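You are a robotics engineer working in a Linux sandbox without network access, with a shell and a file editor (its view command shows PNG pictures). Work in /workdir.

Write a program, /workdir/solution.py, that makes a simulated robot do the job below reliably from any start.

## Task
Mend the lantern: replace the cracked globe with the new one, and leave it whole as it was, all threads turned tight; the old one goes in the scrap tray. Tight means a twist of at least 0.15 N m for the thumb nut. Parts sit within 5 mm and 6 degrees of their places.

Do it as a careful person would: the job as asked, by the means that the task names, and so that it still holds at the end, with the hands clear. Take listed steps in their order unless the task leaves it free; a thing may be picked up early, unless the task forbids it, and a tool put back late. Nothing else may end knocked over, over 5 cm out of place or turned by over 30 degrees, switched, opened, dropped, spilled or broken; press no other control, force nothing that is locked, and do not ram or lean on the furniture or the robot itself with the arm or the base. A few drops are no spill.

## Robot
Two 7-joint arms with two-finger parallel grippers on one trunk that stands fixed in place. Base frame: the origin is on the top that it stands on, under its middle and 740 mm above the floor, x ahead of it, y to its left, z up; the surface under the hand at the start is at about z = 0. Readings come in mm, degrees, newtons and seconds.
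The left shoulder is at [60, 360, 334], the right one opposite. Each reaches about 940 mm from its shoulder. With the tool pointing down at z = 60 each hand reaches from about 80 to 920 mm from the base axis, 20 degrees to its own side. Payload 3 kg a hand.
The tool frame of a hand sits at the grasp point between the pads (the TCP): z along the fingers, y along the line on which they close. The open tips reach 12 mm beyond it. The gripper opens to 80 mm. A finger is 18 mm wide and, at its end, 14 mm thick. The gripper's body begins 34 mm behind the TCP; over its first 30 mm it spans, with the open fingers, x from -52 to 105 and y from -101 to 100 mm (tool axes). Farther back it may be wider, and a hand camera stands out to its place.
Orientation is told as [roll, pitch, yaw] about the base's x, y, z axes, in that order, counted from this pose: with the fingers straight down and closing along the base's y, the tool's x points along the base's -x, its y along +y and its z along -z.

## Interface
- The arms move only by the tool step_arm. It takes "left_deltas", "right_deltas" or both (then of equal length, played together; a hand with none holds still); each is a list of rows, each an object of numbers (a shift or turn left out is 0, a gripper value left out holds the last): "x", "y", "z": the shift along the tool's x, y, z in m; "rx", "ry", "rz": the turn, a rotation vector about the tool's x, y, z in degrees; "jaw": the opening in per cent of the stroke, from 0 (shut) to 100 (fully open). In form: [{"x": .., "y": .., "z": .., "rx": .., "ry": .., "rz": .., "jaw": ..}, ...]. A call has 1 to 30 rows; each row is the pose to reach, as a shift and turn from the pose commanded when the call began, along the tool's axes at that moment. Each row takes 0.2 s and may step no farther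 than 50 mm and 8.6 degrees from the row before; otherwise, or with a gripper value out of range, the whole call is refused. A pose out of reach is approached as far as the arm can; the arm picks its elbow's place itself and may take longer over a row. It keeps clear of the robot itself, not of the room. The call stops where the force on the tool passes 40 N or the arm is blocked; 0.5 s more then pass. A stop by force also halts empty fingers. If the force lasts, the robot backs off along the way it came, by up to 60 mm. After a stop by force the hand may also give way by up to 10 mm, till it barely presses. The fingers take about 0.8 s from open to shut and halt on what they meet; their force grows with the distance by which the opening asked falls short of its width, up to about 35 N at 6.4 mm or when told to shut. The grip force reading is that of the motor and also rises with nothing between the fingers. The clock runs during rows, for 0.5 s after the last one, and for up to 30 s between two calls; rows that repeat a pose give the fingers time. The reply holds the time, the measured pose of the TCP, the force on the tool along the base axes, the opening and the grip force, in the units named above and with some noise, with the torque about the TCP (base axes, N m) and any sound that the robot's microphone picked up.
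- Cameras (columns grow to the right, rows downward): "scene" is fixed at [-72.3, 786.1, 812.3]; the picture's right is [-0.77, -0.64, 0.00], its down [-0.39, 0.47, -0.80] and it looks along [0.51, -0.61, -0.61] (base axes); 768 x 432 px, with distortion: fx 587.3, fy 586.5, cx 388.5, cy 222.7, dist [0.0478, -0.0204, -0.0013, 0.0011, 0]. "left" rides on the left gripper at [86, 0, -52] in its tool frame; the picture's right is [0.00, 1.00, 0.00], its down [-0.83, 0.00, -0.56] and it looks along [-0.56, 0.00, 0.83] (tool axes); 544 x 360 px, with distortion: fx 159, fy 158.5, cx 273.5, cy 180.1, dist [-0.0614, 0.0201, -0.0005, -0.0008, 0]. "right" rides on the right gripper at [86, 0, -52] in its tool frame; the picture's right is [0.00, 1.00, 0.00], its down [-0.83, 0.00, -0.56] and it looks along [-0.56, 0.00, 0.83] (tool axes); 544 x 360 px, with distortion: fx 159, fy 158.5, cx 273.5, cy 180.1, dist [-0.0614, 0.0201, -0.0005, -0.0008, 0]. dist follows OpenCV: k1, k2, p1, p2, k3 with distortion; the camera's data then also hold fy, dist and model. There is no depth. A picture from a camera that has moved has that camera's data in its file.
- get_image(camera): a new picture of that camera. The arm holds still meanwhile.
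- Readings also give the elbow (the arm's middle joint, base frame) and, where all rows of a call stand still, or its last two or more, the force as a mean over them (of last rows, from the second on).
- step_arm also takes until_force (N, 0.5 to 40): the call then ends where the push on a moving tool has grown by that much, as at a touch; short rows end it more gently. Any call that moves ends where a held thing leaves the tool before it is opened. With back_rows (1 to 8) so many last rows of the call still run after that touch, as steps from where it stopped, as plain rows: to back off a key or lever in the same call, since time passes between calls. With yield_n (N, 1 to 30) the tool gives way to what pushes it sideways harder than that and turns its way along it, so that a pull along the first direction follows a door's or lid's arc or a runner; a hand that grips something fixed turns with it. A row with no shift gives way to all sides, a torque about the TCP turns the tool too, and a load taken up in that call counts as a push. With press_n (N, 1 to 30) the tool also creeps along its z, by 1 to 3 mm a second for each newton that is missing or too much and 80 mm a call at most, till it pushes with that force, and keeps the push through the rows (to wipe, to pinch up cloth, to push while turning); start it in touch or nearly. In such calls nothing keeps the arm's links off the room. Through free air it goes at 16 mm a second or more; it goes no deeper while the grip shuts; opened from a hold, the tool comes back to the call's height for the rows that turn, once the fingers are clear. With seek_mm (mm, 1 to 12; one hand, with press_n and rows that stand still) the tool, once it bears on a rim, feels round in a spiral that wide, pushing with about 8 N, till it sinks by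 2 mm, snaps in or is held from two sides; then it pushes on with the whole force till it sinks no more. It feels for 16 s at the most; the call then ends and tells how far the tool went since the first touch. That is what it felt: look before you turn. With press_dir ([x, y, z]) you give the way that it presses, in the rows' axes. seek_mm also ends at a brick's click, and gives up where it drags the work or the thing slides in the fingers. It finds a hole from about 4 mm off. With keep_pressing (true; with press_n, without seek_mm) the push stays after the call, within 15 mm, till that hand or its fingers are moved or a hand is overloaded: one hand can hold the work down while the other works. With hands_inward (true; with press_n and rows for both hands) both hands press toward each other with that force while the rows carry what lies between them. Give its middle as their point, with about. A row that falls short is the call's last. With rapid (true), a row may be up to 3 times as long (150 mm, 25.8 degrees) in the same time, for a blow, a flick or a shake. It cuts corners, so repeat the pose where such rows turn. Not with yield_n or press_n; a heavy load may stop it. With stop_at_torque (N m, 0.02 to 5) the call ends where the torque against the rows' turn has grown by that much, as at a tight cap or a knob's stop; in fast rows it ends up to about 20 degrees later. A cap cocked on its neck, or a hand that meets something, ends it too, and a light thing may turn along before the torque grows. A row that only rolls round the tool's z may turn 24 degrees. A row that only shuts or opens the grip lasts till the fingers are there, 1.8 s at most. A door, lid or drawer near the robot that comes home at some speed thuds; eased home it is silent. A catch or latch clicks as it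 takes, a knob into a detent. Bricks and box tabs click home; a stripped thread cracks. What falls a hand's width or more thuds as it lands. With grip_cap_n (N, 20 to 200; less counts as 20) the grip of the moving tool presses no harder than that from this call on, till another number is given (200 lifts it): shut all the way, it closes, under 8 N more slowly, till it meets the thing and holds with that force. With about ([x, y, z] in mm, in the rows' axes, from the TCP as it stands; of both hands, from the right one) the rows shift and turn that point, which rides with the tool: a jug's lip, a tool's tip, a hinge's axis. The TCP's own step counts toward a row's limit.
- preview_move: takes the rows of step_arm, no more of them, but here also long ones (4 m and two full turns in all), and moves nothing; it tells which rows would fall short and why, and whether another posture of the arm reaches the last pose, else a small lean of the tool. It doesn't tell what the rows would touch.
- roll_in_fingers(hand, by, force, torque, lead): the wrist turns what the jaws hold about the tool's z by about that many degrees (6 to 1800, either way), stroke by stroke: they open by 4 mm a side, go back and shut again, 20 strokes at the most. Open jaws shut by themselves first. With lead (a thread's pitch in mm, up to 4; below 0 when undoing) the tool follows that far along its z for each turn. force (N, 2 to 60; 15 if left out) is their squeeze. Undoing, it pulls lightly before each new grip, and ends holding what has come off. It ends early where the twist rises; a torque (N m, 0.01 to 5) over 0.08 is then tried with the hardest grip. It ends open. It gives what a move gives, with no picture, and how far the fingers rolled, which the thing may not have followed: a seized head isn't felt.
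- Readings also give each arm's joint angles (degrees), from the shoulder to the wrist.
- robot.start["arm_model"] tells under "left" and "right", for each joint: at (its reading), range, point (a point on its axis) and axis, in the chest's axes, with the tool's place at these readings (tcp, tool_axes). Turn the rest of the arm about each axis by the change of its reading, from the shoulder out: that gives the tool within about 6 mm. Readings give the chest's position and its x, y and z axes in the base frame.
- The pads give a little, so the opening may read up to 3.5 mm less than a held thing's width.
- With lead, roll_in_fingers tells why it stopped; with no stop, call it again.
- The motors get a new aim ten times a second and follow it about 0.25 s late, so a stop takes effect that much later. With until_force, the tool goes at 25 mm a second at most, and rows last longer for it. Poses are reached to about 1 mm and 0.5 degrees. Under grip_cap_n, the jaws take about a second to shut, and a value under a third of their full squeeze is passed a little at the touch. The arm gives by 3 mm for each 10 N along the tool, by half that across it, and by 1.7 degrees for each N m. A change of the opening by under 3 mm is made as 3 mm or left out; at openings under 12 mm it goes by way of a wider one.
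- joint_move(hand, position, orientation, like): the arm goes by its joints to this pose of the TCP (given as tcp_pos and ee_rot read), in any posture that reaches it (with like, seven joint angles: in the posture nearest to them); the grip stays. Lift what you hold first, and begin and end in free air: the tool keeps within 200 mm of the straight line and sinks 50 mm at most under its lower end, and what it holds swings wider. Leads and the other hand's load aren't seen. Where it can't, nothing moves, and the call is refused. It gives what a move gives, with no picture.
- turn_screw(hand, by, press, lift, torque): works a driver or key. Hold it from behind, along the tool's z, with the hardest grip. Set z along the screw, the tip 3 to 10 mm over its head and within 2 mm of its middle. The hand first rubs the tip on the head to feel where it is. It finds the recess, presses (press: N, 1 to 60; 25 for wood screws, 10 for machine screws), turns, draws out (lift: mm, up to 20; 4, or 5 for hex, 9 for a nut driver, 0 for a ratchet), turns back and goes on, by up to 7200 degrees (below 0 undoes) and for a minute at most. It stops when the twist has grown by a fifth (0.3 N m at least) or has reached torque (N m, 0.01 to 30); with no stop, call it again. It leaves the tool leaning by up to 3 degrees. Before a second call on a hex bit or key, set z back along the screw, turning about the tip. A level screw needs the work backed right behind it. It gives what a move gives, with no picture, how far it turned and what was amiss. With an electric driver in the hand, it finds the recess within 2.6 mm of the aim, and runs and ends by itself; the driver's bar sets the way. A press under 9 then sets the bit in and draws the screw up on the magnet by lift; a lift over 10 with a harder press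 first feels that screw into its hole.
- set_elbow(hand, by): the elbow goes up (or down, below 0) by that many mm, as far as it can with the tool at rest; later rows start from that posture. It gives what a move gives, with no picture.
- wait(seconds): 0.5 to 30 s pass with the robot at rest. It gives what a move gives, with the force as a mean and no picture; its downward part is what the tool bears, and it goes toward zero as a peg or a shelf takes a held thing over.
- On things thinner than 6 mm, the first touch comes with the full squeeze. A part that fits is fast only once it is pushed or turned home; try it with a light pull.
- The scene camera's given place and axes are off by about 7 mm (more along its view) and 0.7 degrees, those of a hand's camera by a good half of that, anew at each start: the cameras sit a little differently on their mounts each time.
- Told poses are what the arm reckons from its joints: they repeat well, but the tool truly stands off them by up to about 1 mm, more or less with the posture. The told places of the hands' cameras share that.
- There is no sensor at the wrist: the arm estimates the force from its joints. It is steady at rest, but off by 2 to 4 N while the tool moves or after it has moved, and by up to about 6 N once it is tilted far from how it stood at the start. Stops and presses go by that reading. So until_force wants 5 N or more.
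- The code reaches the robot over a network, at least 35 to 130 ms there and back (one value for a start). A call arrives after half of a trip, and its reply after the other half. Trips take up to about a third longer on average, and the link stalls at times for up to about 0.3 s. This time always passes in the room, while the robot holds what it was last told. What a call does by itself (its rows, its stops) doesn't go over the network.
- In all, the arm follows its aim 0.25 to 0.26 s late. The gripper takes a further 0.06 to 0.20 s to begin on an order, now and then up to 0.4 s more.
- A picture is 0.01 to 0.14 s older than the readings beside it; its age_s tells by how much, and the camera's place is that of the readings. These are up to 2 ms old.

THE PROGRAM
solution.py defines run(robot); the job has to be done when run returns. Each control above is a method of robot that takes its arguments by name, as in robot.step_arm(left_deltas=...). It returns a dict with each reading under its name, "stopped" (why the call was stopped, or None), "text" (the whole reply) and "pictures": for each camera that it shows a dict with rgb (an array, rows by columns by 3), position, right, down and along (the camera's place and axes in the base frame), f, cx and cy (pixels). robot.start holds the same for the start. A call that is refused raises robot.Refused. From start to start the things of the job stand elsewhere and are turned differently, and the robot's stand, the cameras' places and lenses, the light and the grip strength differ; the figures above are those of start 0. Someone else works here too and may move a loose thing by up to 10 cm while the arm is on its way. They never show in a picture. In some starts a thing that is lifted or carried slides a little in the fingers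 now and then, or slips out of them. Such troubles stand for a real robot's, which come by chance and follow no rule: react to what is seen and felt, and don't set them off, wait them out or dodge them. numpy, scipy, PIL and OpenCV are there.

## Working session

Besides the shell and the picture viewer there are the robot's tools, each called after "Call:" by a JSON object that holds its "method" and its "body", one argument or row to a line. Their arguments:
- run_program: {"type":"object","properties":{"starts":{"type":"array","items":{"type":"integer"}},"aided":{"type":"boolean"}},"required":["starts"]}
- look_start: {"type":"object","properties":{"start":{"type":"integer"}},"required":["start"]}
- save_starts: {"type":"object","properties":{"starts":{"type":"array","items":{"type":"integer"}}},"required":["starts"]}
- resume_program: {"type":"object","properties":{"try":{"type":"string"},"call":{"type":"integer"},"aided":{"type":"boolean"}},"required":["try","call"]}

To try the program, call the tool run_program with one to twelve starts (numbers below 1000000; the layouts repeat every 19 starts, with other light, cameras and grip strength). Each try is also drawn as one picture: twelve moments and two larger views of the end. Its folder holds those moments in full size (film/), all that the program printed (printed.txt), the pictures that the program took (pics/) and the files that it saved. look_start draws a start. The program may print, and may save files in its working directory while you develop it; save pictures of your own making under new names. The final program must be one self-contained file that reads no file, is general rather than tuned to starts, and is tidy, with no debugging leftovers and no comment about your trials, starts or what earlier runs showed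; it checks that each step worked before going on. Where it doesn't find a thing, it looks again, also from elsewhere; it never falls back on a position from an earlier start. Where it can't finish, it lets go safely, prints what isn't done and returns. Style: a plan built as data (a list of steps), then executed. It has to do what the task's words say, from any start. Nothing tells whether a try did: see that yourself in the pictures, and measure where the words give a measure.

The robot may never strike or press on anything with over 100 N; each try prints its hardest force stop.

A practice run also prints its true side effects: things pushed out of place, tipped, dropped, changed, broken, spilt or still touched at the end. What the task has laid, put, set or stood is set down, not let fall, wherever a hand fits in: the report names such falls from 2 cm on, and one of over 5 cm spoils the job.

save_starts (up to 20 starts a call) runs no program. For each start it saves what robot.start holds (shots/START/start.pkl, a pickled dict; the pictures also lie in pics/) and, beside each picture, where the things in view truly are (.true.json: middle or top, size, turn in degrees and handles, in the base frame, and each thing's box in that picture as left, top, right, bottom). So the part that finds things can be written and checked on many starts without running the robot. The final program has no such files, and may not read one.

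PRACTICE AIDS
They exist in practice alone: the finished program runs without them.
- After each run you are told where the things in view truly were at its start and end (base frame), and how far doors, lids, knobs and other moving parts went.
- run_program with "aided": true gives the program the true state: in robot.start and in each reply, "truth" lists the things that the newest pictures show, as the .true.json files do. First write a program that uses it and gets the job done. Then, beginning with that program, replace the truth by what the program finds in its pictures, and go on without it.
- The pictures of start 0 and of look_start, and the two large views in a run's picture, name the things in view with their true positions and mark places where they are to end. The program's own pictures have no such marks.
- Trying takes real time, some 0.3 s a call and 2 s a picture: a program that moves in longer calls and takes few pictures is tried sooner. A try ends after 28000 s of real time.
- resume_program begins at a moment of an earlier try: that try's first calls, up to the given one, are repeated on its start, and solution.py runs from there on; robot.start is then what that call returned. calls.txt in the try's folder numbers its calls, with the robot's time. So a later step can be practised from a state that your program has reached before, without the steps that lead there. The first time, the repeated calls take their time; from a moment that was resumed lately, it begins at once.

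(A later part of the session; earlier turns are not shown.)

Call:
{"method": "run_program", "body": {
  "starts": [101,102,103,104,105,106,107,108,109,110,111,112],
  "aided": true
}}

```text
start 101: the program ran to its end; ended at 705 s after 317 calls; force stops 0; side effects: none; picture: runs/010_start101/film.png
truly, at the start (base frame, mm): gas lantern base middle [381.0, 106.0, 129.0], turned -110.0 degrees; new globe middle [271.0, -54.0, 41.0], turned 30.0 degrees; globe guard middle [381.0, 106.0, 167.0], turned -110.0 degrees; lantern shade middle [381.0, 106.0, 220.0], turned -110.0 degrees; vent cap middle [381.0, 106.0, 240.0], turned -110.0 degrees; thumb nut middle [381.0, 106.0, 255.0], turned -110.0 degrees; cracked globe middle [381.0, 106.0, 159.0], turned -110.0 degrees; scrap top [375.0, -220.0, 4.0], turned -119.0 degrees; leaflet middle [606.0, 392.0, 133.0], turned -93.0 degrees
truly, at the end (base frame, mm): gas lantern base middle [381.0, 106.0, 129.0], turned -109.0 degrees; new globe middle [381.0, 106.0, 159.0], turned 15.0 degrees; globe guard middle [382.0, 106.0, 167.0], turned -109.0 degrees; lantern shade middle [381.0, 106.0, 219.0], turned -112.0 degrees; vent cap middle [381.0, 106.0, 240.0], turned -109.0 degrees; thumb nut middle [381.0, 106.0, 255.0], turned -147.0 degrees; cracked globe middle [375.0, -220.0, 45.0], turned -94.0 degrees; scrap top [375.0, -220.0, 4.0], turned -119.0 degrees

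start 102: the program ran to its end; ended at 258 s after 67 calls; force stops 0; side effects: none; picture: runs/010_start102/film.png
truly, at the start (base frame, mm): gas lantern base middle [339.0, 178.0, 129.0], turned -66.0 degrees; new globe middle [259.0, -35.0, 41.0], turned 108.0 degrees; globe guard middle [339.0, 178.0, 167.0], turned -66.0 degrees; lantern shade middle [339.0, 178.0, 220.0], turned -66.0 degrees; vent cap middle [339.0, 178.0, 240.0], turned -66.0 degrees; thumb nut middle [339.0, 178.0, 255.0], turned -66.0 degrees; cracked globe middle [339.0, 178.0, 159.0], turned -66.0 degrees; scrap top [462.0, -149.0, 4.0], turned -91.0 degrees; leaflet middle [571.0, 314.0, 133.0], turned -86.0 degrees
truly, at the end (base frame, mm): gas lantern base middle [339.0, 178.0, 129.0], turned -66.0 degrees; new globe middle [253.0, -41.0, 41.0], turned 104.0 degrees; globe guard middle [339.0, 178.0, 167.0], turned -66.0 degrees; lantern shade middle [339.0, 178.0, 220.0], turned -66.0 degrees; vent cap middle [298.0, -26.0, 22.0], turned -56.0 degrees; thumb nut middle [661.0, -379.0, 7.0], turned 30.0 degrees; cracked globe middle [339.0, 178.0, 159.0], turned -66.0 degrees; scrap top [462.0, -149.0, 4.0], turned -91.0 degrees; scrap tray middle [462.0, -149.0, 15.0], turned -91.0 degrees

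start 103: the program ran to its end; ended at 295 s after 99 calls; force stops 0; side effects: none; picture: runs/010_start103/film.png
truly, at the start (base frame, mm): gas lantern base middle [390.0, 220.0, 129.0], turned -164.0 degrees; new globe middle [175.0, 23.0, 41.0], turned -155.0 degrees; globe guard middle [390.0, 220.0, 167.0], turned -164.0 degrees; lantern shade middle [390.0, 220.0, 220.0], turned -164.0 degrees; vent cap middle [390.0, 220.0, 240.0], turned -164.0 degrees; thumb nut middle [390.0, 220.0, 255.0], turned -164.0 degrees; cracked globe middle [390.0, 220.0, 159.0], turned -164.0 degrees; scrap top [426.0, -240.0, 4.0], turned -119.0 degrees; leaflet middle [595.0, 507.0, 133.0], turned -89.0 degrees
truly, at the end (base frame, mm): gas lantern base middle [390.0, 220.0, 129.0], turned -164.0 degrees; new globe middle [175.0, 23.0, 41.0], turned -155.0 degrees; globe guard middle [390.0, 220.0, 167.0], turned -164.0 degrees; lantern shade middle [535.0, -53.0, 12.0], turned 137.0 degrees; vent cap middle [560.0, -379.0, 9.0], turned 135.0 degrees; thumb nut middle [660.0, -381.0, 7.0], turned -41.0 degrees; cracked globe middle [390.0, 220.0, 159.0], turned -164.0 degrees; scrap top [426.0, -240.0, 4.0], turned -119.0 degrees; scrap tray middle [426.0, -240.0, 15.0], turned -119.0 degrees

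start 104: the program ran to its end; ended at 268 s after 66 calls; force stops 0; side effects: none; picture: runs/010_start104/film.png
truly, at the start (base frame, mm): gas lantern base middle [291.0, 123.0, 129.0], turned -63.0 degrees; new globe middle [442.0, 82.0, 41.0], turned 101.0 degrees; globe guard middle [291.0, 123.0, 167.0], turned -63.0 degrees; lantern shade middle [291.0, 123.0, 220.0], turned -63.0 degrees; vent cap middle [291.0, 123.0, 240.0], turned -63.0 degrees; thumb nut middle [291.0, 123.0, 255.0], turned -63.0 degrees; cracked globe middle [291.0, 123.0, 159.0], turned -63.0 degrees; leaflet middle [634.0, 377.0, 133.0], turned -96.0 degrees
truly, at the end (base frame, mm): gas lantern base middle [291.0, 123.0, 129.0], turned -63.0 degrees; new globe middle [442.0, 82.0, 41.0], turned 101.0 degrees; globe guard middle [291.0, 123.0, 167.0], turned -63.0 degrees; lantern shade middle [291.0, 123.0, 220.0], turned -63.0 degrees; vent cap middle [291.0, 123.0, 240.0], turned -61.0 degrees; thumb nut middle [659.0, -380.0, 7.0], turned -151.0 degrees; cracked globe middle [291.0, 123.0, 159.0], turned -63.0 degrees; scrap top [262.0, -172.0, 4.0], turned -108.0 degrees

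start 105: the program ran to its end; ended at 229 s after 39 calls; force stops 0; side effects: none; picture: runs/010_start105/film.png
truly, at the start (base frame, mm): gas lantern base middle [315.0, 210.0, 129.0], turned -121.0 degrees; new globe middle [305.0, 33.0, 41.0], turned -116.0 degrees; globe guard middle [315.0, 210.0, 167.0], turned -121.0 degrees; lantern shade middle [315.0, 210.0, 220.0], turned -121.0 degrees; vent cap middle [315.0, 210.0, 240.0], turned -121.0 degrees; thumb nut middle [315.0, 210.0, 255.0], turned -121.0 degrees; cracked globe middle [315.0, 210.0, 159.0], turned -121.0 degrees; scrap top [524.0, -91.0, 4.0], turned -97.0 degrees; leaflet middle [632.0, 464.0, 133.0], turned -73.0 degrees
truly, at the end (base frame, mm): gas lantern base middle [315.0, 209.0, 129.0], turned -121.0 degrees; new globe middle [305.0, 33.0, 41.0], turned -116.0 degrees; globe guard middle [316.0, 210.0, 167.0], turned -121.0 degrees; lantern shade middle [315.0, 210.0, 220.0], turned -121.0 degrees; vent cap middle [315.0, 210.0, 240.0], turned -121.0 degrees; thumb nut middle [449.0, -189.0, 7.0], turned -54.0 degrees; cracked globe middle [316.0, 210.0, 159.0], turned -121.0 degrees; scrap top [524.0, -91.0, 4.0], turned -97.0 degrees; scrap tray middle [524.0, -91.0, 15.0], turned -97.0 degrees

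start 106: the program ran to its end; ended at 711 s after 308 calls; force stops 0; side effects: none; picture: runs/010_start106/film.png
truly, at the start (base frame, mm): gas lantern base middle [492.0, 179.0, 129.0], turned -101.0 degrees; new globe middle [148.0, -8.0, 41.0], turned -54.0 degrees; globe guard middle [492.0, 179.0, 167.0], turned -101.0 degrees; lantern shade middle [492.0, 179.0, 220.0], turned -101.0 degrees; vent cap middle [492.0, 179.0, 240.0], turned -101.0 degrees; thumb nut middle [492.0, 179.0, 255.0], turned -101.0 degrees; cracked globe middle [492.0, 179.0, 159.0], turned -101.0 degrees; scrap top [487.0, -211.0, 4.0], turned -62.0 degrees; leaflet middle [625.0, 542.0, 133.0], turned -75.0 degrees
truly, at the end (base frame, mm): gas lantern base middle [492.0, 179.0, 129.0], turned -101.0 degrees; new globe middle [492.0, 179.0, 159.0], turned 140.0 degrees; globe guard middle [493.0, 179.0, 167.0], turned -102.0 degrees; lantern shade middle [491.0, 180.0, 219.0], turned -101.0 degrees; vent cap middle [492.0, 179.0, 240.0], turned -109.0 degrees; thumb nut middle [492.0, 179.0, 255.0], turned -159.0 degrees; cracked globe middle [487.0, -211.0, 45.0], turned -100.0 degrees; scrap top [487.0, -211.0, 4.0], turned -62.0 degrees

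start 107: the program ran to its end; ended at 707 s after 315 calls; force stops 0; side effects: none; picture: runs/010_start107/film.png
truly, at the start (base frame, mm): gas lantern base middle [220.0, 215.0, 129.0], turned -124.0 degrees; new globe middle [358.0, -23.0, 41.0], turned 155.0 degrees; globe guard middle [220.0, 215.0, 167.0], turned -124.0 degrees; lantern shade middle [220.0, 215.0, 220.0], turned -124.0 degrees; vent cap middle [220.0, 215.0, 240.0], turned -124.0 degrees; thumb nut middle [220.0, 215.0, 255.0], turned -124.0 degrees; cracked globe middle [220.0, 215.0, 159.0], turned -124.0 degrees; scrap top [198.0, -78.0, 4.0], turned -72.0 degrees; leaflet middle [563.0, 505.0, 133.0], turned -82.0 degrees
truly, at the end (base frame, mm): gas lantern base middle [221.0, 215.0, 129.0], turned -125.0 degrees; new globe middle [220.0, 215.0, 159.0], turned 170.0 degrees; globe guard middle [220.0, 215.0, 167.0], turned -124.0 degrees; lantern shade middle [220.0, 215.0, 219.0], turned -127.0 degrees; vent cap middle [220.0, 214.0, 240.0], turned -125.0 degrees; thumb nut middle [221.0, 215.0, 255.0], turned -167.0 degrees; cracked globe middle [199.0, -78.0, 45.0], turned -109.0 degrees; scrap top [198.0, -78.0, 4.0], turned -72.0 degrees

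start 108: the program crashed; ended at 10 s after 7 calls; force stops 0; side effects: none; picture: runs/010_start108/film.png
truly, at the start (base frame, mm): gas lantern base middle [460.0, 137.0, 129.0], turned -83.0 degrees; new globe middle [318.0, -23.0, 41.0], turned 154.0 degrees; globe guard middle [460.0, 137.0, 167.0], turned -83.0 degrees; lantern shade middle [460.0, 137.0, 220.0], turned -83.0 degrees; vent cap middle [460.0, 137.0, 240.0], turned -83.0 degrees; thumb nut middle [460.0, 137.0, 255.0], turned -83.0 degrees; cracked globe middle [460.0, 137.0, 159.0], turned -83.0 degrees; scrap top [279.0, -257.0, 4.0], turned -118.0 degrees
truly, at the end (base frame, mm): gas lantern base middle [460.0, 137.0, 129.0], turned -83.0 degrees; new globe middle [318.0, -23.0, 41.0], turned 154.0 degrees; globe guard middle [460.0, 137.0, 167.0], turned -83.0 degrees; lantern shade middle [460.0, 137.0, 220.0], turned -83.0 degrees; vent cap middle [460.0, 137.0, 240.0], turned -83.0 degrees; thumb nut middle [460.0, 137.0, 255.0], turned -83.0 degrees; cracked globe middle [460.0, 137.0, 159.0], turned -83.0 degrees; scrap top [279.0, -257.0, 4.0], turned -118.0 degrees
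Traceback (most recent call last):
  File "solution.py", line 496, in run
    j.survey(); j.unscrew()
    ~~~~~~~~^^
  File "solution.py", line 419, in survey
    t=s.r.truth['leaflet']; a=np.radians(t['yaw']); u=np.array([np.cos(a),np.sin(a)]); v=np.array([-u[1],u[0]])
      ~~~~~~~~~^^^^^^^^^^^
KeyError: 'leaflet'

start 109: the program crashed; ended at 9 s after 7 calls; force stops 0; side effects: none; picture: runs/010_start109/film.png
truly, at the start (base frame, mm): gas lantern base middle [286.0, 169.0, 129.0], turned -89.0 degrees; new globe middle [457.0, -72.0, 41.0], turned -90.0 degrees; globe guard middle [286.0, 169.0, 167.0], turned -89.0 degrees; lantern shade middle [286.0, 169.0, 220.0], turned -89.0 degrees; vent cap middle [286.0, 169.0, 240.0], turned -89.0 degrees; thumb nut middle [286.0, 169.0, 255.0], turned -89.0 degrees; cracked globe middle [286.0, 169.0, 159.0], turned -89.0 degrees; scrap top [474.0, -221.0, 4.0], turned -70.0 degrees
truly, at the end (base frame, mm): gas lantern base middle [286.0, 169.0, 129.0], turned -89.0 degrees; new globe middle [457.0, -72.0, 41.0], turned -90.0 degrees; globe guard middle [286.0, 169.0, 167.0], turned -89.0 degrees; lantern shade middle [286.0, 169.0, 220.0], turned -89.0 degrees; vent cap middle [286.0, 169.0, 240.0], turned -89.0 degrees; thumb nut middle [286.0, 169.0, 255.0], turned -89.0 degrees; cracked globe middle [286.0, 169.0, 159.0], turned -89.0 degrees; scrap top [474.0, -221.0, 4.0], turned -70.0 degrees; scrap tray middle [474.0, -221.0, 15.0], turned -70.0 degrees
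Traceback (most recent call last):
  File "solution.py", line 496, in run
    j.survey(); j.unscrew()
    ~~~~~~~~^^
  File "solution.py", line 419, in survey
    t=s.r.truth['leaflet']; a=np.radians(t['yaw']); u=np.array([np.cos(a),np.sin(a)]); v=np.array([-u[1],u[0]])
      ~~~~~~~~~^^^^^^^^^^^
KeyError: 'leaflet'

start 110: the program ran to its end; ended at 709 s after 314 calls; force stops 0; side effects: none; picture: runs/010_start110/film.png
truly, at the start (base frame, mm): gas lantern base middle [231.0, 177.0, 129.0], turned -174.0 degrees; new globe middle [358.0, 4.0, 41.0], turned 37.0 degrees; globe guard middle [231.0, 177.0, 167.0], turned -174.0 degrees; lantern shade middle [231.0, 177.0, 220.0], turned -174.0 degrees; vent cap middle [231.0, 177.0, 240.0], turned -174.0 degrees; thumb nut middle [231.0, 177.0, 255.0], turned -174.0 degrees; cracked globe middle [231.0, 177.0, 159.0], turned -174.0 degrees; scrap top [386.0, -185.0, 4.0], turned -117.0 degrees; leaflet middle [615.0, 417.0, 133.0], turned -90.0 degrees
truly, at the end (base frame, mm): gas lantern base middle [231.0, 177.0, 129.0], turned -174.0 degrees; new globe middle [232.0, 177.0, 159.0], turned 51.0 degrees; globe guard middle [231.0, 178.0, 167.0], turned -173.0 degrees; lantern shade middle [231.0, 177.0, 219.0], turned -174.0 degrees; vent cap middle [232.0, 176.0, 240.0], turned -164.0 degrees; thumb nut middle [231.0, 177.0, 255.0], turned 18.0 degrees; cracked globe middle [387.0, -185.0, 45.0], turned -173.0 degrees; scrap top [386.0, -185.0, 4.0], turned -117.0 degrees

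start 111: the program crashed; ended at 224 s after 35 calls; force stops 0; side effects: none; picture: runs/010_start111/film.png
truly, at the start (base frame, mm): gas lantern base middle [493.0, 17.0, 129.0], turned -173.0 degrees; new globe middle [282.0, 74.0, 41.0], turned -107.0 degrees; globe guard middle [493.0, 17.0, 167.0], turned -173.0 degrees; lantern shade middle [493.0, 17.0, 220.0], turned -173.0 degrees; vent cap middle [493.0, 17.0, 240.0], turned -173.0 degrees; thumb nut middle [493.0, 17.0, 255.0], turned -173.0 degrees; cracked globe middle [493.0, 17.0, 159.0], turned -173.0 degrees; scrap top [272.0, -155.0, 4.0], turned -96.0 degrees; leaflet middle [580.0, 362.0, 133.0], turned -77.0 degrees
truly, at the end (base frame, mm): gas lantern base middle [493.0, 17.0, 129.0], turned -173.0 degrees; new globe middle [282.0, 74.0, 41.0], turned -107.0 degrees; globe guard middle [493.0, 17.0, 167.0], turned -173.0 degrees; lantern shade middle [493.0, 17.0, 220.0], turned -173.0 degrees; vent cap middle [493.0, 17.0, 240.0], turned -173.0 degrees; thumb nut middle [493.0, 17.0, 261.0], turned -19.0 degrees; cracked globe middle [493.0, 17.0, 159.0], turned -173.0 degrees; scrap top [272.0, -155.0, 4.0], turned -96.0 degrees
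Traceback (most recent call last):
  File "solution.py", line 496, in run
    j.survey(); j.unscrew()
                ~~~~~~~~~^^
  File "solution.py", line 477, in unscrew
    s.arm.jaws(0); s.arm.move(raised(s.arm.pose,25),step=8); s.snap('lift thumb nut'); s.tr('off',NUT,'gas lantern base'); s.w.stack.remove(NUT)
                   ~~~~~~~~~~^^^^^^^^^^^^^^^^^^^^^^^^^^^^^^
  File "solution.py", line 216, in move
    raise Trouble(f"the {self.hand} arm did not get there: {stopped}")
<run_path>.Trouble: the right arm did not get there: stopped in row 4 (right hand): the held thing left the tool; the commanded pose is now the measured one

During handling of the above exception, another exception occurred:

Traceback (most recent call last):
  File "solution.py", line 501, in run
    print('TROUBLE',e); j.snap('trouble'); j.arm.call('wait',seconds=3); j.r.get_image(camera='scene'); j.rise(); j.arm.move([400,-100,430,180,20]); j.snap('trouble')
                                                                                                                  ~~~~~~~~~~^^^^^^^^^^^^^^^^^^^^^^^
  File "solution.py", line 216, in move
    raise Trouble(f"the {self.hand} arm did not get there: {stopped}")
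<run_path>.Trouble: the right arm did not get there: it fell short

start 112: the program ran to its end; ended at 340 s after 129 calls; force stops 0; side effects: none; picture: runs/010_start112/film.png
truly, at the start (base frame, mm): gas lantern base middle [206.0, 127.0, 129.0], turned -67.0 degrees; new globe middle [365.0, 150.0, 41.0], turned 117.0 degrees; globe guard middle [206.0, 127.0, 167.0], turned -67.0 degrees; lantern shade middle [206.0, 127.0, 220.0], turned -67.0 degrees; vent cap middle [206.0, 127.0, 240.0], turned -67.0 degrees; thumb nut middle [206.0, 127.0, 255.0], turned -67.0 degrees; cracked globe middle [206.0, 127.0, 159.0], turned -67.0 degrees; scrap top [236.0, -120.0, 4.0], turned -120.0 degrees; leaflet middle [559.0, 375.0, 133.0], turned -86.0 degrees
truly, at the end (base frame, mm): gas lantern base middle [206.0, 127.0, 129.0], turned -67.0 degrees; new globe middle [365.0, 150.0, 41.0], turned 117.0 degrees; globe guard middle [475.0, -25.0, 49.0], turned -126.0 degrees; lantern shade middle [640.0, -239.0, 12.0], turned -157.0 degrees; vent cap middle [560.0, -379.0, 9.0], turned -168.0 degrees; thumb nut middle [661.0, -380.0, 7.0], turned -175.0 degrees; cracked globe middle [206.0, 127.0, 159.0], turned -67.0 degrees; scrap top [236.0, -120.0, 4.0], turned -120.0 degrees
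```

```bash
cd /workdir; grep -H -E "TROUBLE|MOVED|stuck.*tcp|sound|hear" runs/010*/log.txt | grep -v "base" | cut -c6-230
```

```text
010_start101/log.txt:   [248] stuck lantern shade [381.0, 106.0, 260.0] yaw -112.0 tilt 0 | tcp [380.9 105.4 273.2] w 20.0
010_start101/log.txt:   [306] stuck thumb nut [381.0, 106.0, 261.0] yaw -106.0 tilt 0 | tcp [381.2 105.5 268.8] w 23.5
010_start102/log.txt:      [61] t=247.9 step_arm p=[394.8, 36.2, 290.4] F=[-0.3, 0.7, -0.4] M=[-0.04, 0.09, 0.01] w=0.0 ['head pan, tilt: [17.7, 61.8]', 'heard: thud', 'stopped in row 6 (right hand): the held thing left the t
010_start102/log.txt:TROUBLE the right arm did not get there: stopped in row 6 (right hand): the held thing left the tool; the commanded pose is now the measured one
010_start103/log.txt:      [93] t=286.6 step_arm p=[546.6, -69.8, 234.6] F=[0.1, 2.3, 1.1] M=[-0.18, -0.01, 0.09] w=0.0 ['heard: thud', 'stopped in row 12 (right hand): the held thing left the tool; the commanded pose is now 
010_start103/log.txt:TROUBLE the right arm did not get there: stopped in row 12 (right hand): the held thing left the tool; the commanded pose is now the measured one
010_start104/log.txt:TROUBLE the right arm did not get there: stopped in row 4 (right hand): the held thing left the tool; the commanded pose is now the measured one
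010_start105/log.txt:      [33] t=221.6 step_arm p=[604.9, -287.6, 299.6] F=[-1.4, 1.2, 0.1] M=[-0.16, -0.21, 0.15] w=0.0 ['heard: thud', 'stopped in row 8 (right hand): the held thing left the tool; the commanded pose is now
010_start105/log.txt:TROUBLE the right arm did not get there: stopped in row 8 (right hand): the held thing left the tool; the commanded pose is now the measured one
010_start106/log.txt:   [297] stuck thumb nut [491.0, 180.0, 265.0] yaw -100.0 tilt 0 | tcp [492.1 179.2 272.2] w 24.0
010_start107/log.txt:   [304] stuck thumb nut [220.0, 215.0, 261.0] yaw -125.0 tilt 0 | tcp [219.6 215.9 269.5] w 23.9
010_start110/log.txt:   [303] stuck thumb nut [231.0, 177.0, 261.0] yaw 60.0 tilt 0 | tcp [231.5 176.5 268.8] w 23.5
010_start111/log.txt:TROUBLE the right arm did not get there: stopped in row 4 (right hand): the held thing left the tool; the commanded pose is now the measured one
010_start112/log.txt:      [123] t=331.3 step_arm p=[499.0, -39.1, 168.3] F=[0.2, -1.0, 1.8] M=[-0.03, -0.32, -0.06] w=15.4 ['heard: thud', 'stopped in row 16 (right hand): the held thing left the tool; the commanded pose is 
010_start112/log.txt:TROUBLE the right arm did not get there: stopped in row 16 (right hand): the held thing left the tool; the commanded pose is now the measured one
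```

```bash
cd /workdir; ls; ls src runs; cat src/a_head.py src/b_arm.py src/c_parts.py
```

```text
cam.py
e1.py
e2.py
e3.py
e4.py
e5.py
kin.py
lib0.py
mont.py
pics
runs
shots
solution.py
src
start0
t1.py
t2.py
t3.py
t4.py
tmp
runs:
002_start0
003_start0
004_start0
005_start0
006_start0
007_start0
008_start0
009_start0
009_start12
009_start17
010_start101
010_start102
010_start103
010_start104
010_start105
010_start106
010_start107
010_start108
010_start109
010_start110
010_start111
010_start112

src:
a_head.py
b_arm.py
c_parts.py
d_plan.py
dev_rec.py
x_aided.py
"""Mend the lantern: take it apart, scrap the cracked globe, fit the new one, build it up again.

The right arm does the work and finds everything with its own camera. Lengths are in mm, angles in
degrees, places in the base frame. A hand pose is [x, y, z, azimuth, tilt]: the camera's side of the
hand faces the azimuth, and the fingers lean that way from straight down by the tilt.
"""
from dataclasses import dataclass

import cv2
import numpy as np
from scipy import ndimage, optimize
from scipy.spatial.transform import Rotation

UP = np.array([0.0, 0.0, 1.0])
FINGERS_DOWN = np.diag([-1.0, 1.0, -1.0])


class Trouble(Exception):
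    """A step did not work out."""


class Slipped(Trouble):
    """The part is no longer in the fingers."""


# ---------------------------------------------------------------- poses and the arm's model

def wrap(angle):
    return (angle + 180.0) % 360.0 - 180.0


def unit(v):
    return v / np.maximum(np.linalg.norm(v, axis=-1, keepdims=True), 1e-9)


def tool_axes(azimuth, tilt):
    """The tool's axes as columns, for one hand pose or an array of them."""
    a, t = np.broadcast_arrays(np.radians(azimuth), np.radians(tilt))
    x = np.stack([np.cos(t) * np.cos(a), np.cos(t) * np.sin(a), np.sin(t)], -1)
    z = np.stack([np.sin(t) * np.cos(a), np.sin(t) * np.sin(a), -np.cos(t)], -1)
    return np.stack([x, np.cross(z, x), z], -1)


def make_pose(point, azimuth, tilt):
    shape = np.broadcast_shapes(np.shape(point)[:-1], np.shape(azimuth), np.shape(tilt))
    pose = np.empty(shape + (5,))
    pose[..., :3], pose[..., 3], pose[..., 4] = point, azimuth, tilt
    return pose


def drawn_back(pose, by):
    """The pose moved backward along the fingers."""
    return make_pose(pose[..., :3] - by * tool_axes(pose[..., 3], pose[..., 4])[..., 2], pose[..., 3], pose[..., 4])


def at_height(pose, z):
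    pose = np.array(pose, float)
    pose[..., 2] = z
    return pose


def raised(pose, by):
    return at_height(pose, pose[..., 2] + by)


class Chain:
    """Kinematics of one arm, for many postures at once."""

    # Spheres round the hand and wrist, in the tool frame: x, y, z, radius.
    HAND = np.array([[0, y, -64, 33] for y in (-72, -36, 0, 36, 72)]
                    + [[-34, 0, -50, 20], [90, 0, -64, 24], [55, 0, -85, 18], [0, 50, -2, 15], [0, -50, -2, 15],
                       [0, 0, -115, 48], [0, -55, -125, 36], [0, 0, -165, 50], [0, 0, -210, 54]], float)

    def __init__(self, start, hand):
        model = start["arm_model"][hand]
        chest, origin = np.array(start["chest axes"], float).T, np.array(start["chest position"], float)
        self.at, self.range = np.array(model["at"], float), np.array(model["range"], float)
        self.points = np.array(model["point"]) @ chest.T + origin
        self.axes = unit(np.array(model["axis"]) @ chest.T)
        self.tcp = chest @ model["tcp"] + origin
        self.tool = Rotation.from_matrix(chest @ np.array(model["tool_axes"]).T).as_matrix()
        self.shoulder = self.points[0]
        self.cross = np.cross(np.eye(3), self.axes[:, None])

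    def forward(self, q):
        """TCP, tool axes, joint points and joint axes for postures q (n by 7)."""
        angle = np.radians(q - self.at)[..., None, None]
        turns = np.eye(3) + np.sin(angle) * self.cross + (1 - np.cos(angle)) * (self.cross @ self.cross)
        rot, shift = np.eye(3)[None], np.zeros((len(q), 3))
        points, axes = np.empty((2, len(q), 7, 3))
        for j in range(7):
            points[:, j], axes[:, j] = rot @ self.points[j] + shift, rot @ self.axes[j]
            rot = rot @ turns[:, j]
            shift = points[:, j] - rot @ self.points[j]
        return rot @ self.tcp + shift, rot @ self.tool, points, axes

    def reach(self, q, poses, rounds):
        """Postures for the poses by least joint motion, as the arm finds them, and the miss in mm."""
        goal = tool_axes(poses[..., 3], poses[..., 4])
        for _ in range(rounds):
            tcp, tool, points, axes = self.forward(q)
            turn = Rotation.from_matrix(goal @ tool.transpose(0, 2, 1)).as_rotvec()
            error = np.concatenate([(poses[..., :3] - tcp) / 1000, turn], 1)
            jac = np.concatenate([np.cross(axes, tcp[:, None] - points) / 1000, axes], 2)
            step = jac @ np.linalg.solve(jac.transpose(0, 2, 1) @ jac + 1e-5 * np.eye(6), error[..., None])
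            step = np.degrees(step[..., 0])
            q = q + step * np.minimum(1, 20 / np.abs(step).max(1).clip(1e-9))[:, None]
            q = q.clip(self.range[:, 0], self.range[:, 1])
        return q, 1000 * np.linalg.norm(error * [1, 1, 1, 0.2, 0.2, 0.2], axis=1)

    def postures(self, poses):
        """Elbow-up postures for each pose: (index of the pose, joint angles)."""
        seeds = np.array([[-swing * 0.7, 30, swing, 110, wrist, 70, roll] for swing in (-45, 0, 45)
                          for wrist, roll in ((0, -90), (0, 30), (70, 30), (-70, -30))], float)
        index = np.repeat(np.arange(len(poses)), len(seeds))
        q = np.tile(seeds, (len(poses), 1))
        away = poses[index, :2] - self.shoulder[:2]
        q[:, 0] += np.degrees(np.arctan2(away[:, 1], away[:, 0])) * self.axes[0, 2]
        q, miss = self.reach(q, poses[index], 22)
        good = (miss < 0.5) & (self.margin(q) > 8) & (np.abs(q[:, 2]) < 85)
        index, q = index[good], q[good]
        _, first = np.unique(np.column_stack([index, np.round(q[:, [2, 4, 6]] / 30)]), axis=0, return_index=True)
        return index[first], q[first]

    def margin(self, q):
        return np.minimum(q - self.range[:, 0], self.range[:, 1] - q).min(-1)

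    def spheres(self, q):
        """Centres and radii of spheres that cover the hand (first) and the forearm."""
        tcp, tool, points, axes = self.forward(q)
        wrist, along, pin = points[:, 4], axes[:, 4], axes[:, 5]
        arm = [(wrist - 25 * pin, 56), (wrist + 25 * pin, 56), (wrist + 75 * pin, 56),
               (wrist - 90 * along + 85 * pin, 42), (wrist - 170 * along + 55 * pin, 48),
               (wrist - 240 * along, 62), (wrist - 320 * along, 64),
               (points[:, 3] + 55 * axes[:, 3], 64), (points[:, 3] - 55 * axes[:, 3], 64)]
        hand = tcp[:, None] + self.HAND[:, :3] @ tool.transpose(0, 2, 1)
        return (np.concatenate([hand, np.stack([c for c, _ in arm], 1)], 1),
                np.concatenate([self.HAND[:, 3], [r for _, r in arm]]))


class Arm:
    """Moves one arm and keeps its latest readings."""

    def __init__(self, robot, hand):
        self.robot, self.hand, self.reply = robot, hand, robot.start
        self.chain = Chain(robot.start, hand)

    def read(self, name):
        return np.array(self.reply[f"{self.hand}_{name}"], float)

    @property
    def joints(self):
        return self.read("joint angles")

    @property
    def width(self):
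        return float(self.read("gripper_width"))

    @property
    def tcp(self):
        return self.read("tcp_pos")

    @property
    def axes(self):
        return Rotation.from_euler("xyz", self.read("ee_rot"), degrees=True).as_matrix() @ FINGERS_DOWN

    @property
    def pose(self):
        axes = self.axes
        facing = np.cross(UP, axes[:, 1])
        azimuth = np.degrees(np.arctan2(facing[1], facing[0]))
        return make_pose(self.tcp, azimuth, np.degrees(np.arctan2(axes[:, 2] @ unit(facing), -axes[2, 2])))

    def call(self, name, **arguments):
        self.reply = getattr(self.robot, name)(**arguments)
        return self.reply["stopped"]

    def rows(self, rows, **options):
        return self.call("step_arm", **{f"{self.hand}_deltas": rows}, **options)

    def try_move(self, *poses, step=30.0, opening=None, **options):
        """Go straight from pose to pose, at most `step` a row. Returns why it stopped, or None.

        The turn to the first pose takes the shorter way round; later ones are taken as written.
        """
        way = np.array(poses, float)
        last = self.pose
        last[3] = way[0, 3] - wrap(way[0, 3] - last[3])
        path = []
        for k, pose in enumerate(way):
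            span = pose - last
            if k < len(way) - 1 and np.abs(span).max() < 1.5:
                continue
            count = int(np.ceil(max(np.linalg.norm(span[:3]) / step, np.linalg.norm(span[3:]) / 7.0, 1)))
            path += [last + span * n / count for n in range(1, count + 1)]
            last = pose
        while path:
            tcp, axes, rows, first = self.tcp, self.axes, [], path[0]
            while path and len(rows) < 30 and np.abs(path[0] - first)[3:].sum() < 160:
                pose = path.pop(0)
                turn = Rotation.from_matrix(axes.T @ tool_axes(*pose[3:])).as_rotvec(degrees=True)
                values = [*(axes.T @ (pose[:3] - tcp) / 1000), *turn]
                rows.append(dict(zip(("x", "y", "z", "rx", "ry", "rz"), map(float, values))))
                if opening is not None:
                    rows[-1]["jaw"] = opening / 0.8
            stopped = self.rows(rows, **options)
            if stopped:
                return stopped
            if np.linalg.norm(self.tcp - pose[:3]) > 5 or np.abs(wrap(self.pose - pose)[3:]).max() > 3:
                return "it fell short"
        return None

    def move(self, *poses, **options):
        stopped = self.try_move(*poses, **options)
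        if stopped:
            raise Trouble(f"the {self.hand} arm did not get there: {stopped}")

    def settle(self, pose, within=0.3):
        """Correct the pose until it is met closely."""
        for _ in range(4):
            turn = Rotation.from_matrix(self.axes.T @ tool_axes(*pose[3:])).magnitude()
            if np.linalg.norm(self.tcp - pose[:3]) < within and np.degrees(turn) < within:
                break
            self.move(pose)

    def jaws(self, opening):
        self.rows([{"jaw": opening / 0.8}])

    def swing_to(self, q):
        """Go by the joints to this posture."""
        tcp, tool, _, _ = self.chain.forward(q[None])
        angles = Rotation.from_matrix(tool[0] @ FINGERS_DOWN).as_euler("xyz", degrees=True)
        stopped = self.call("joint_move", hand=self.hand, position=tcp[0].tolist(),
                            orientation=angles.tolist(), like=q.tolist())
        if stopped:
            raise Trouble(f"the {self.hand} arm did not get there: {stopped}")


# ---------------------------------------------------------------- the lantern's parts

ROD_TOP = 258.5
SIDE_TILT = 65.0   # the rod would meet the palm of a hand that took the guard or a globe from above


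@dataclass(frozen=True)
class Part:
    name: str
    radius: float
    height: float
    seat: float       # height of its foot on the lantern
    grip: float       # height of the TCP over its foot
    width: float      # opening of the fingers on it
    opening: float    # opening to come and go with
    tilt: float = 0.0
    period: float = 0.0   # it goes back turned as it was, give or take this angle (0: any turn will do)


NUT = Part("thumb nut", 12.5, 14.0, 248.2, 14.5, 23.7, 46.0)
CAP = Part("vent cap", 23.0, 17.0, 231.5, 14.5, 44.6, 70.0, period=360.0)
SHADE = Part("lantern shade", 54.0, 24.0, 208.0, 25.5, 21.2, 48.0, period=360.0)
GUARD = Part("globe guard", 36.5, 98.0, 118.0, 101.5, 47.0, 80.0, SIDE_TILT, period=90.0)
OLD_GLOBE = Part("cracked globe", 29.0, 82.0, 118.0, 73.0, 57.0, 80.0, SIDE_TILT)
NEW_GLOBE = Part("new globe", 29.0, 82.0, 118.0, 73.0, 57.0, 80.0, SIDE_TILT)
```

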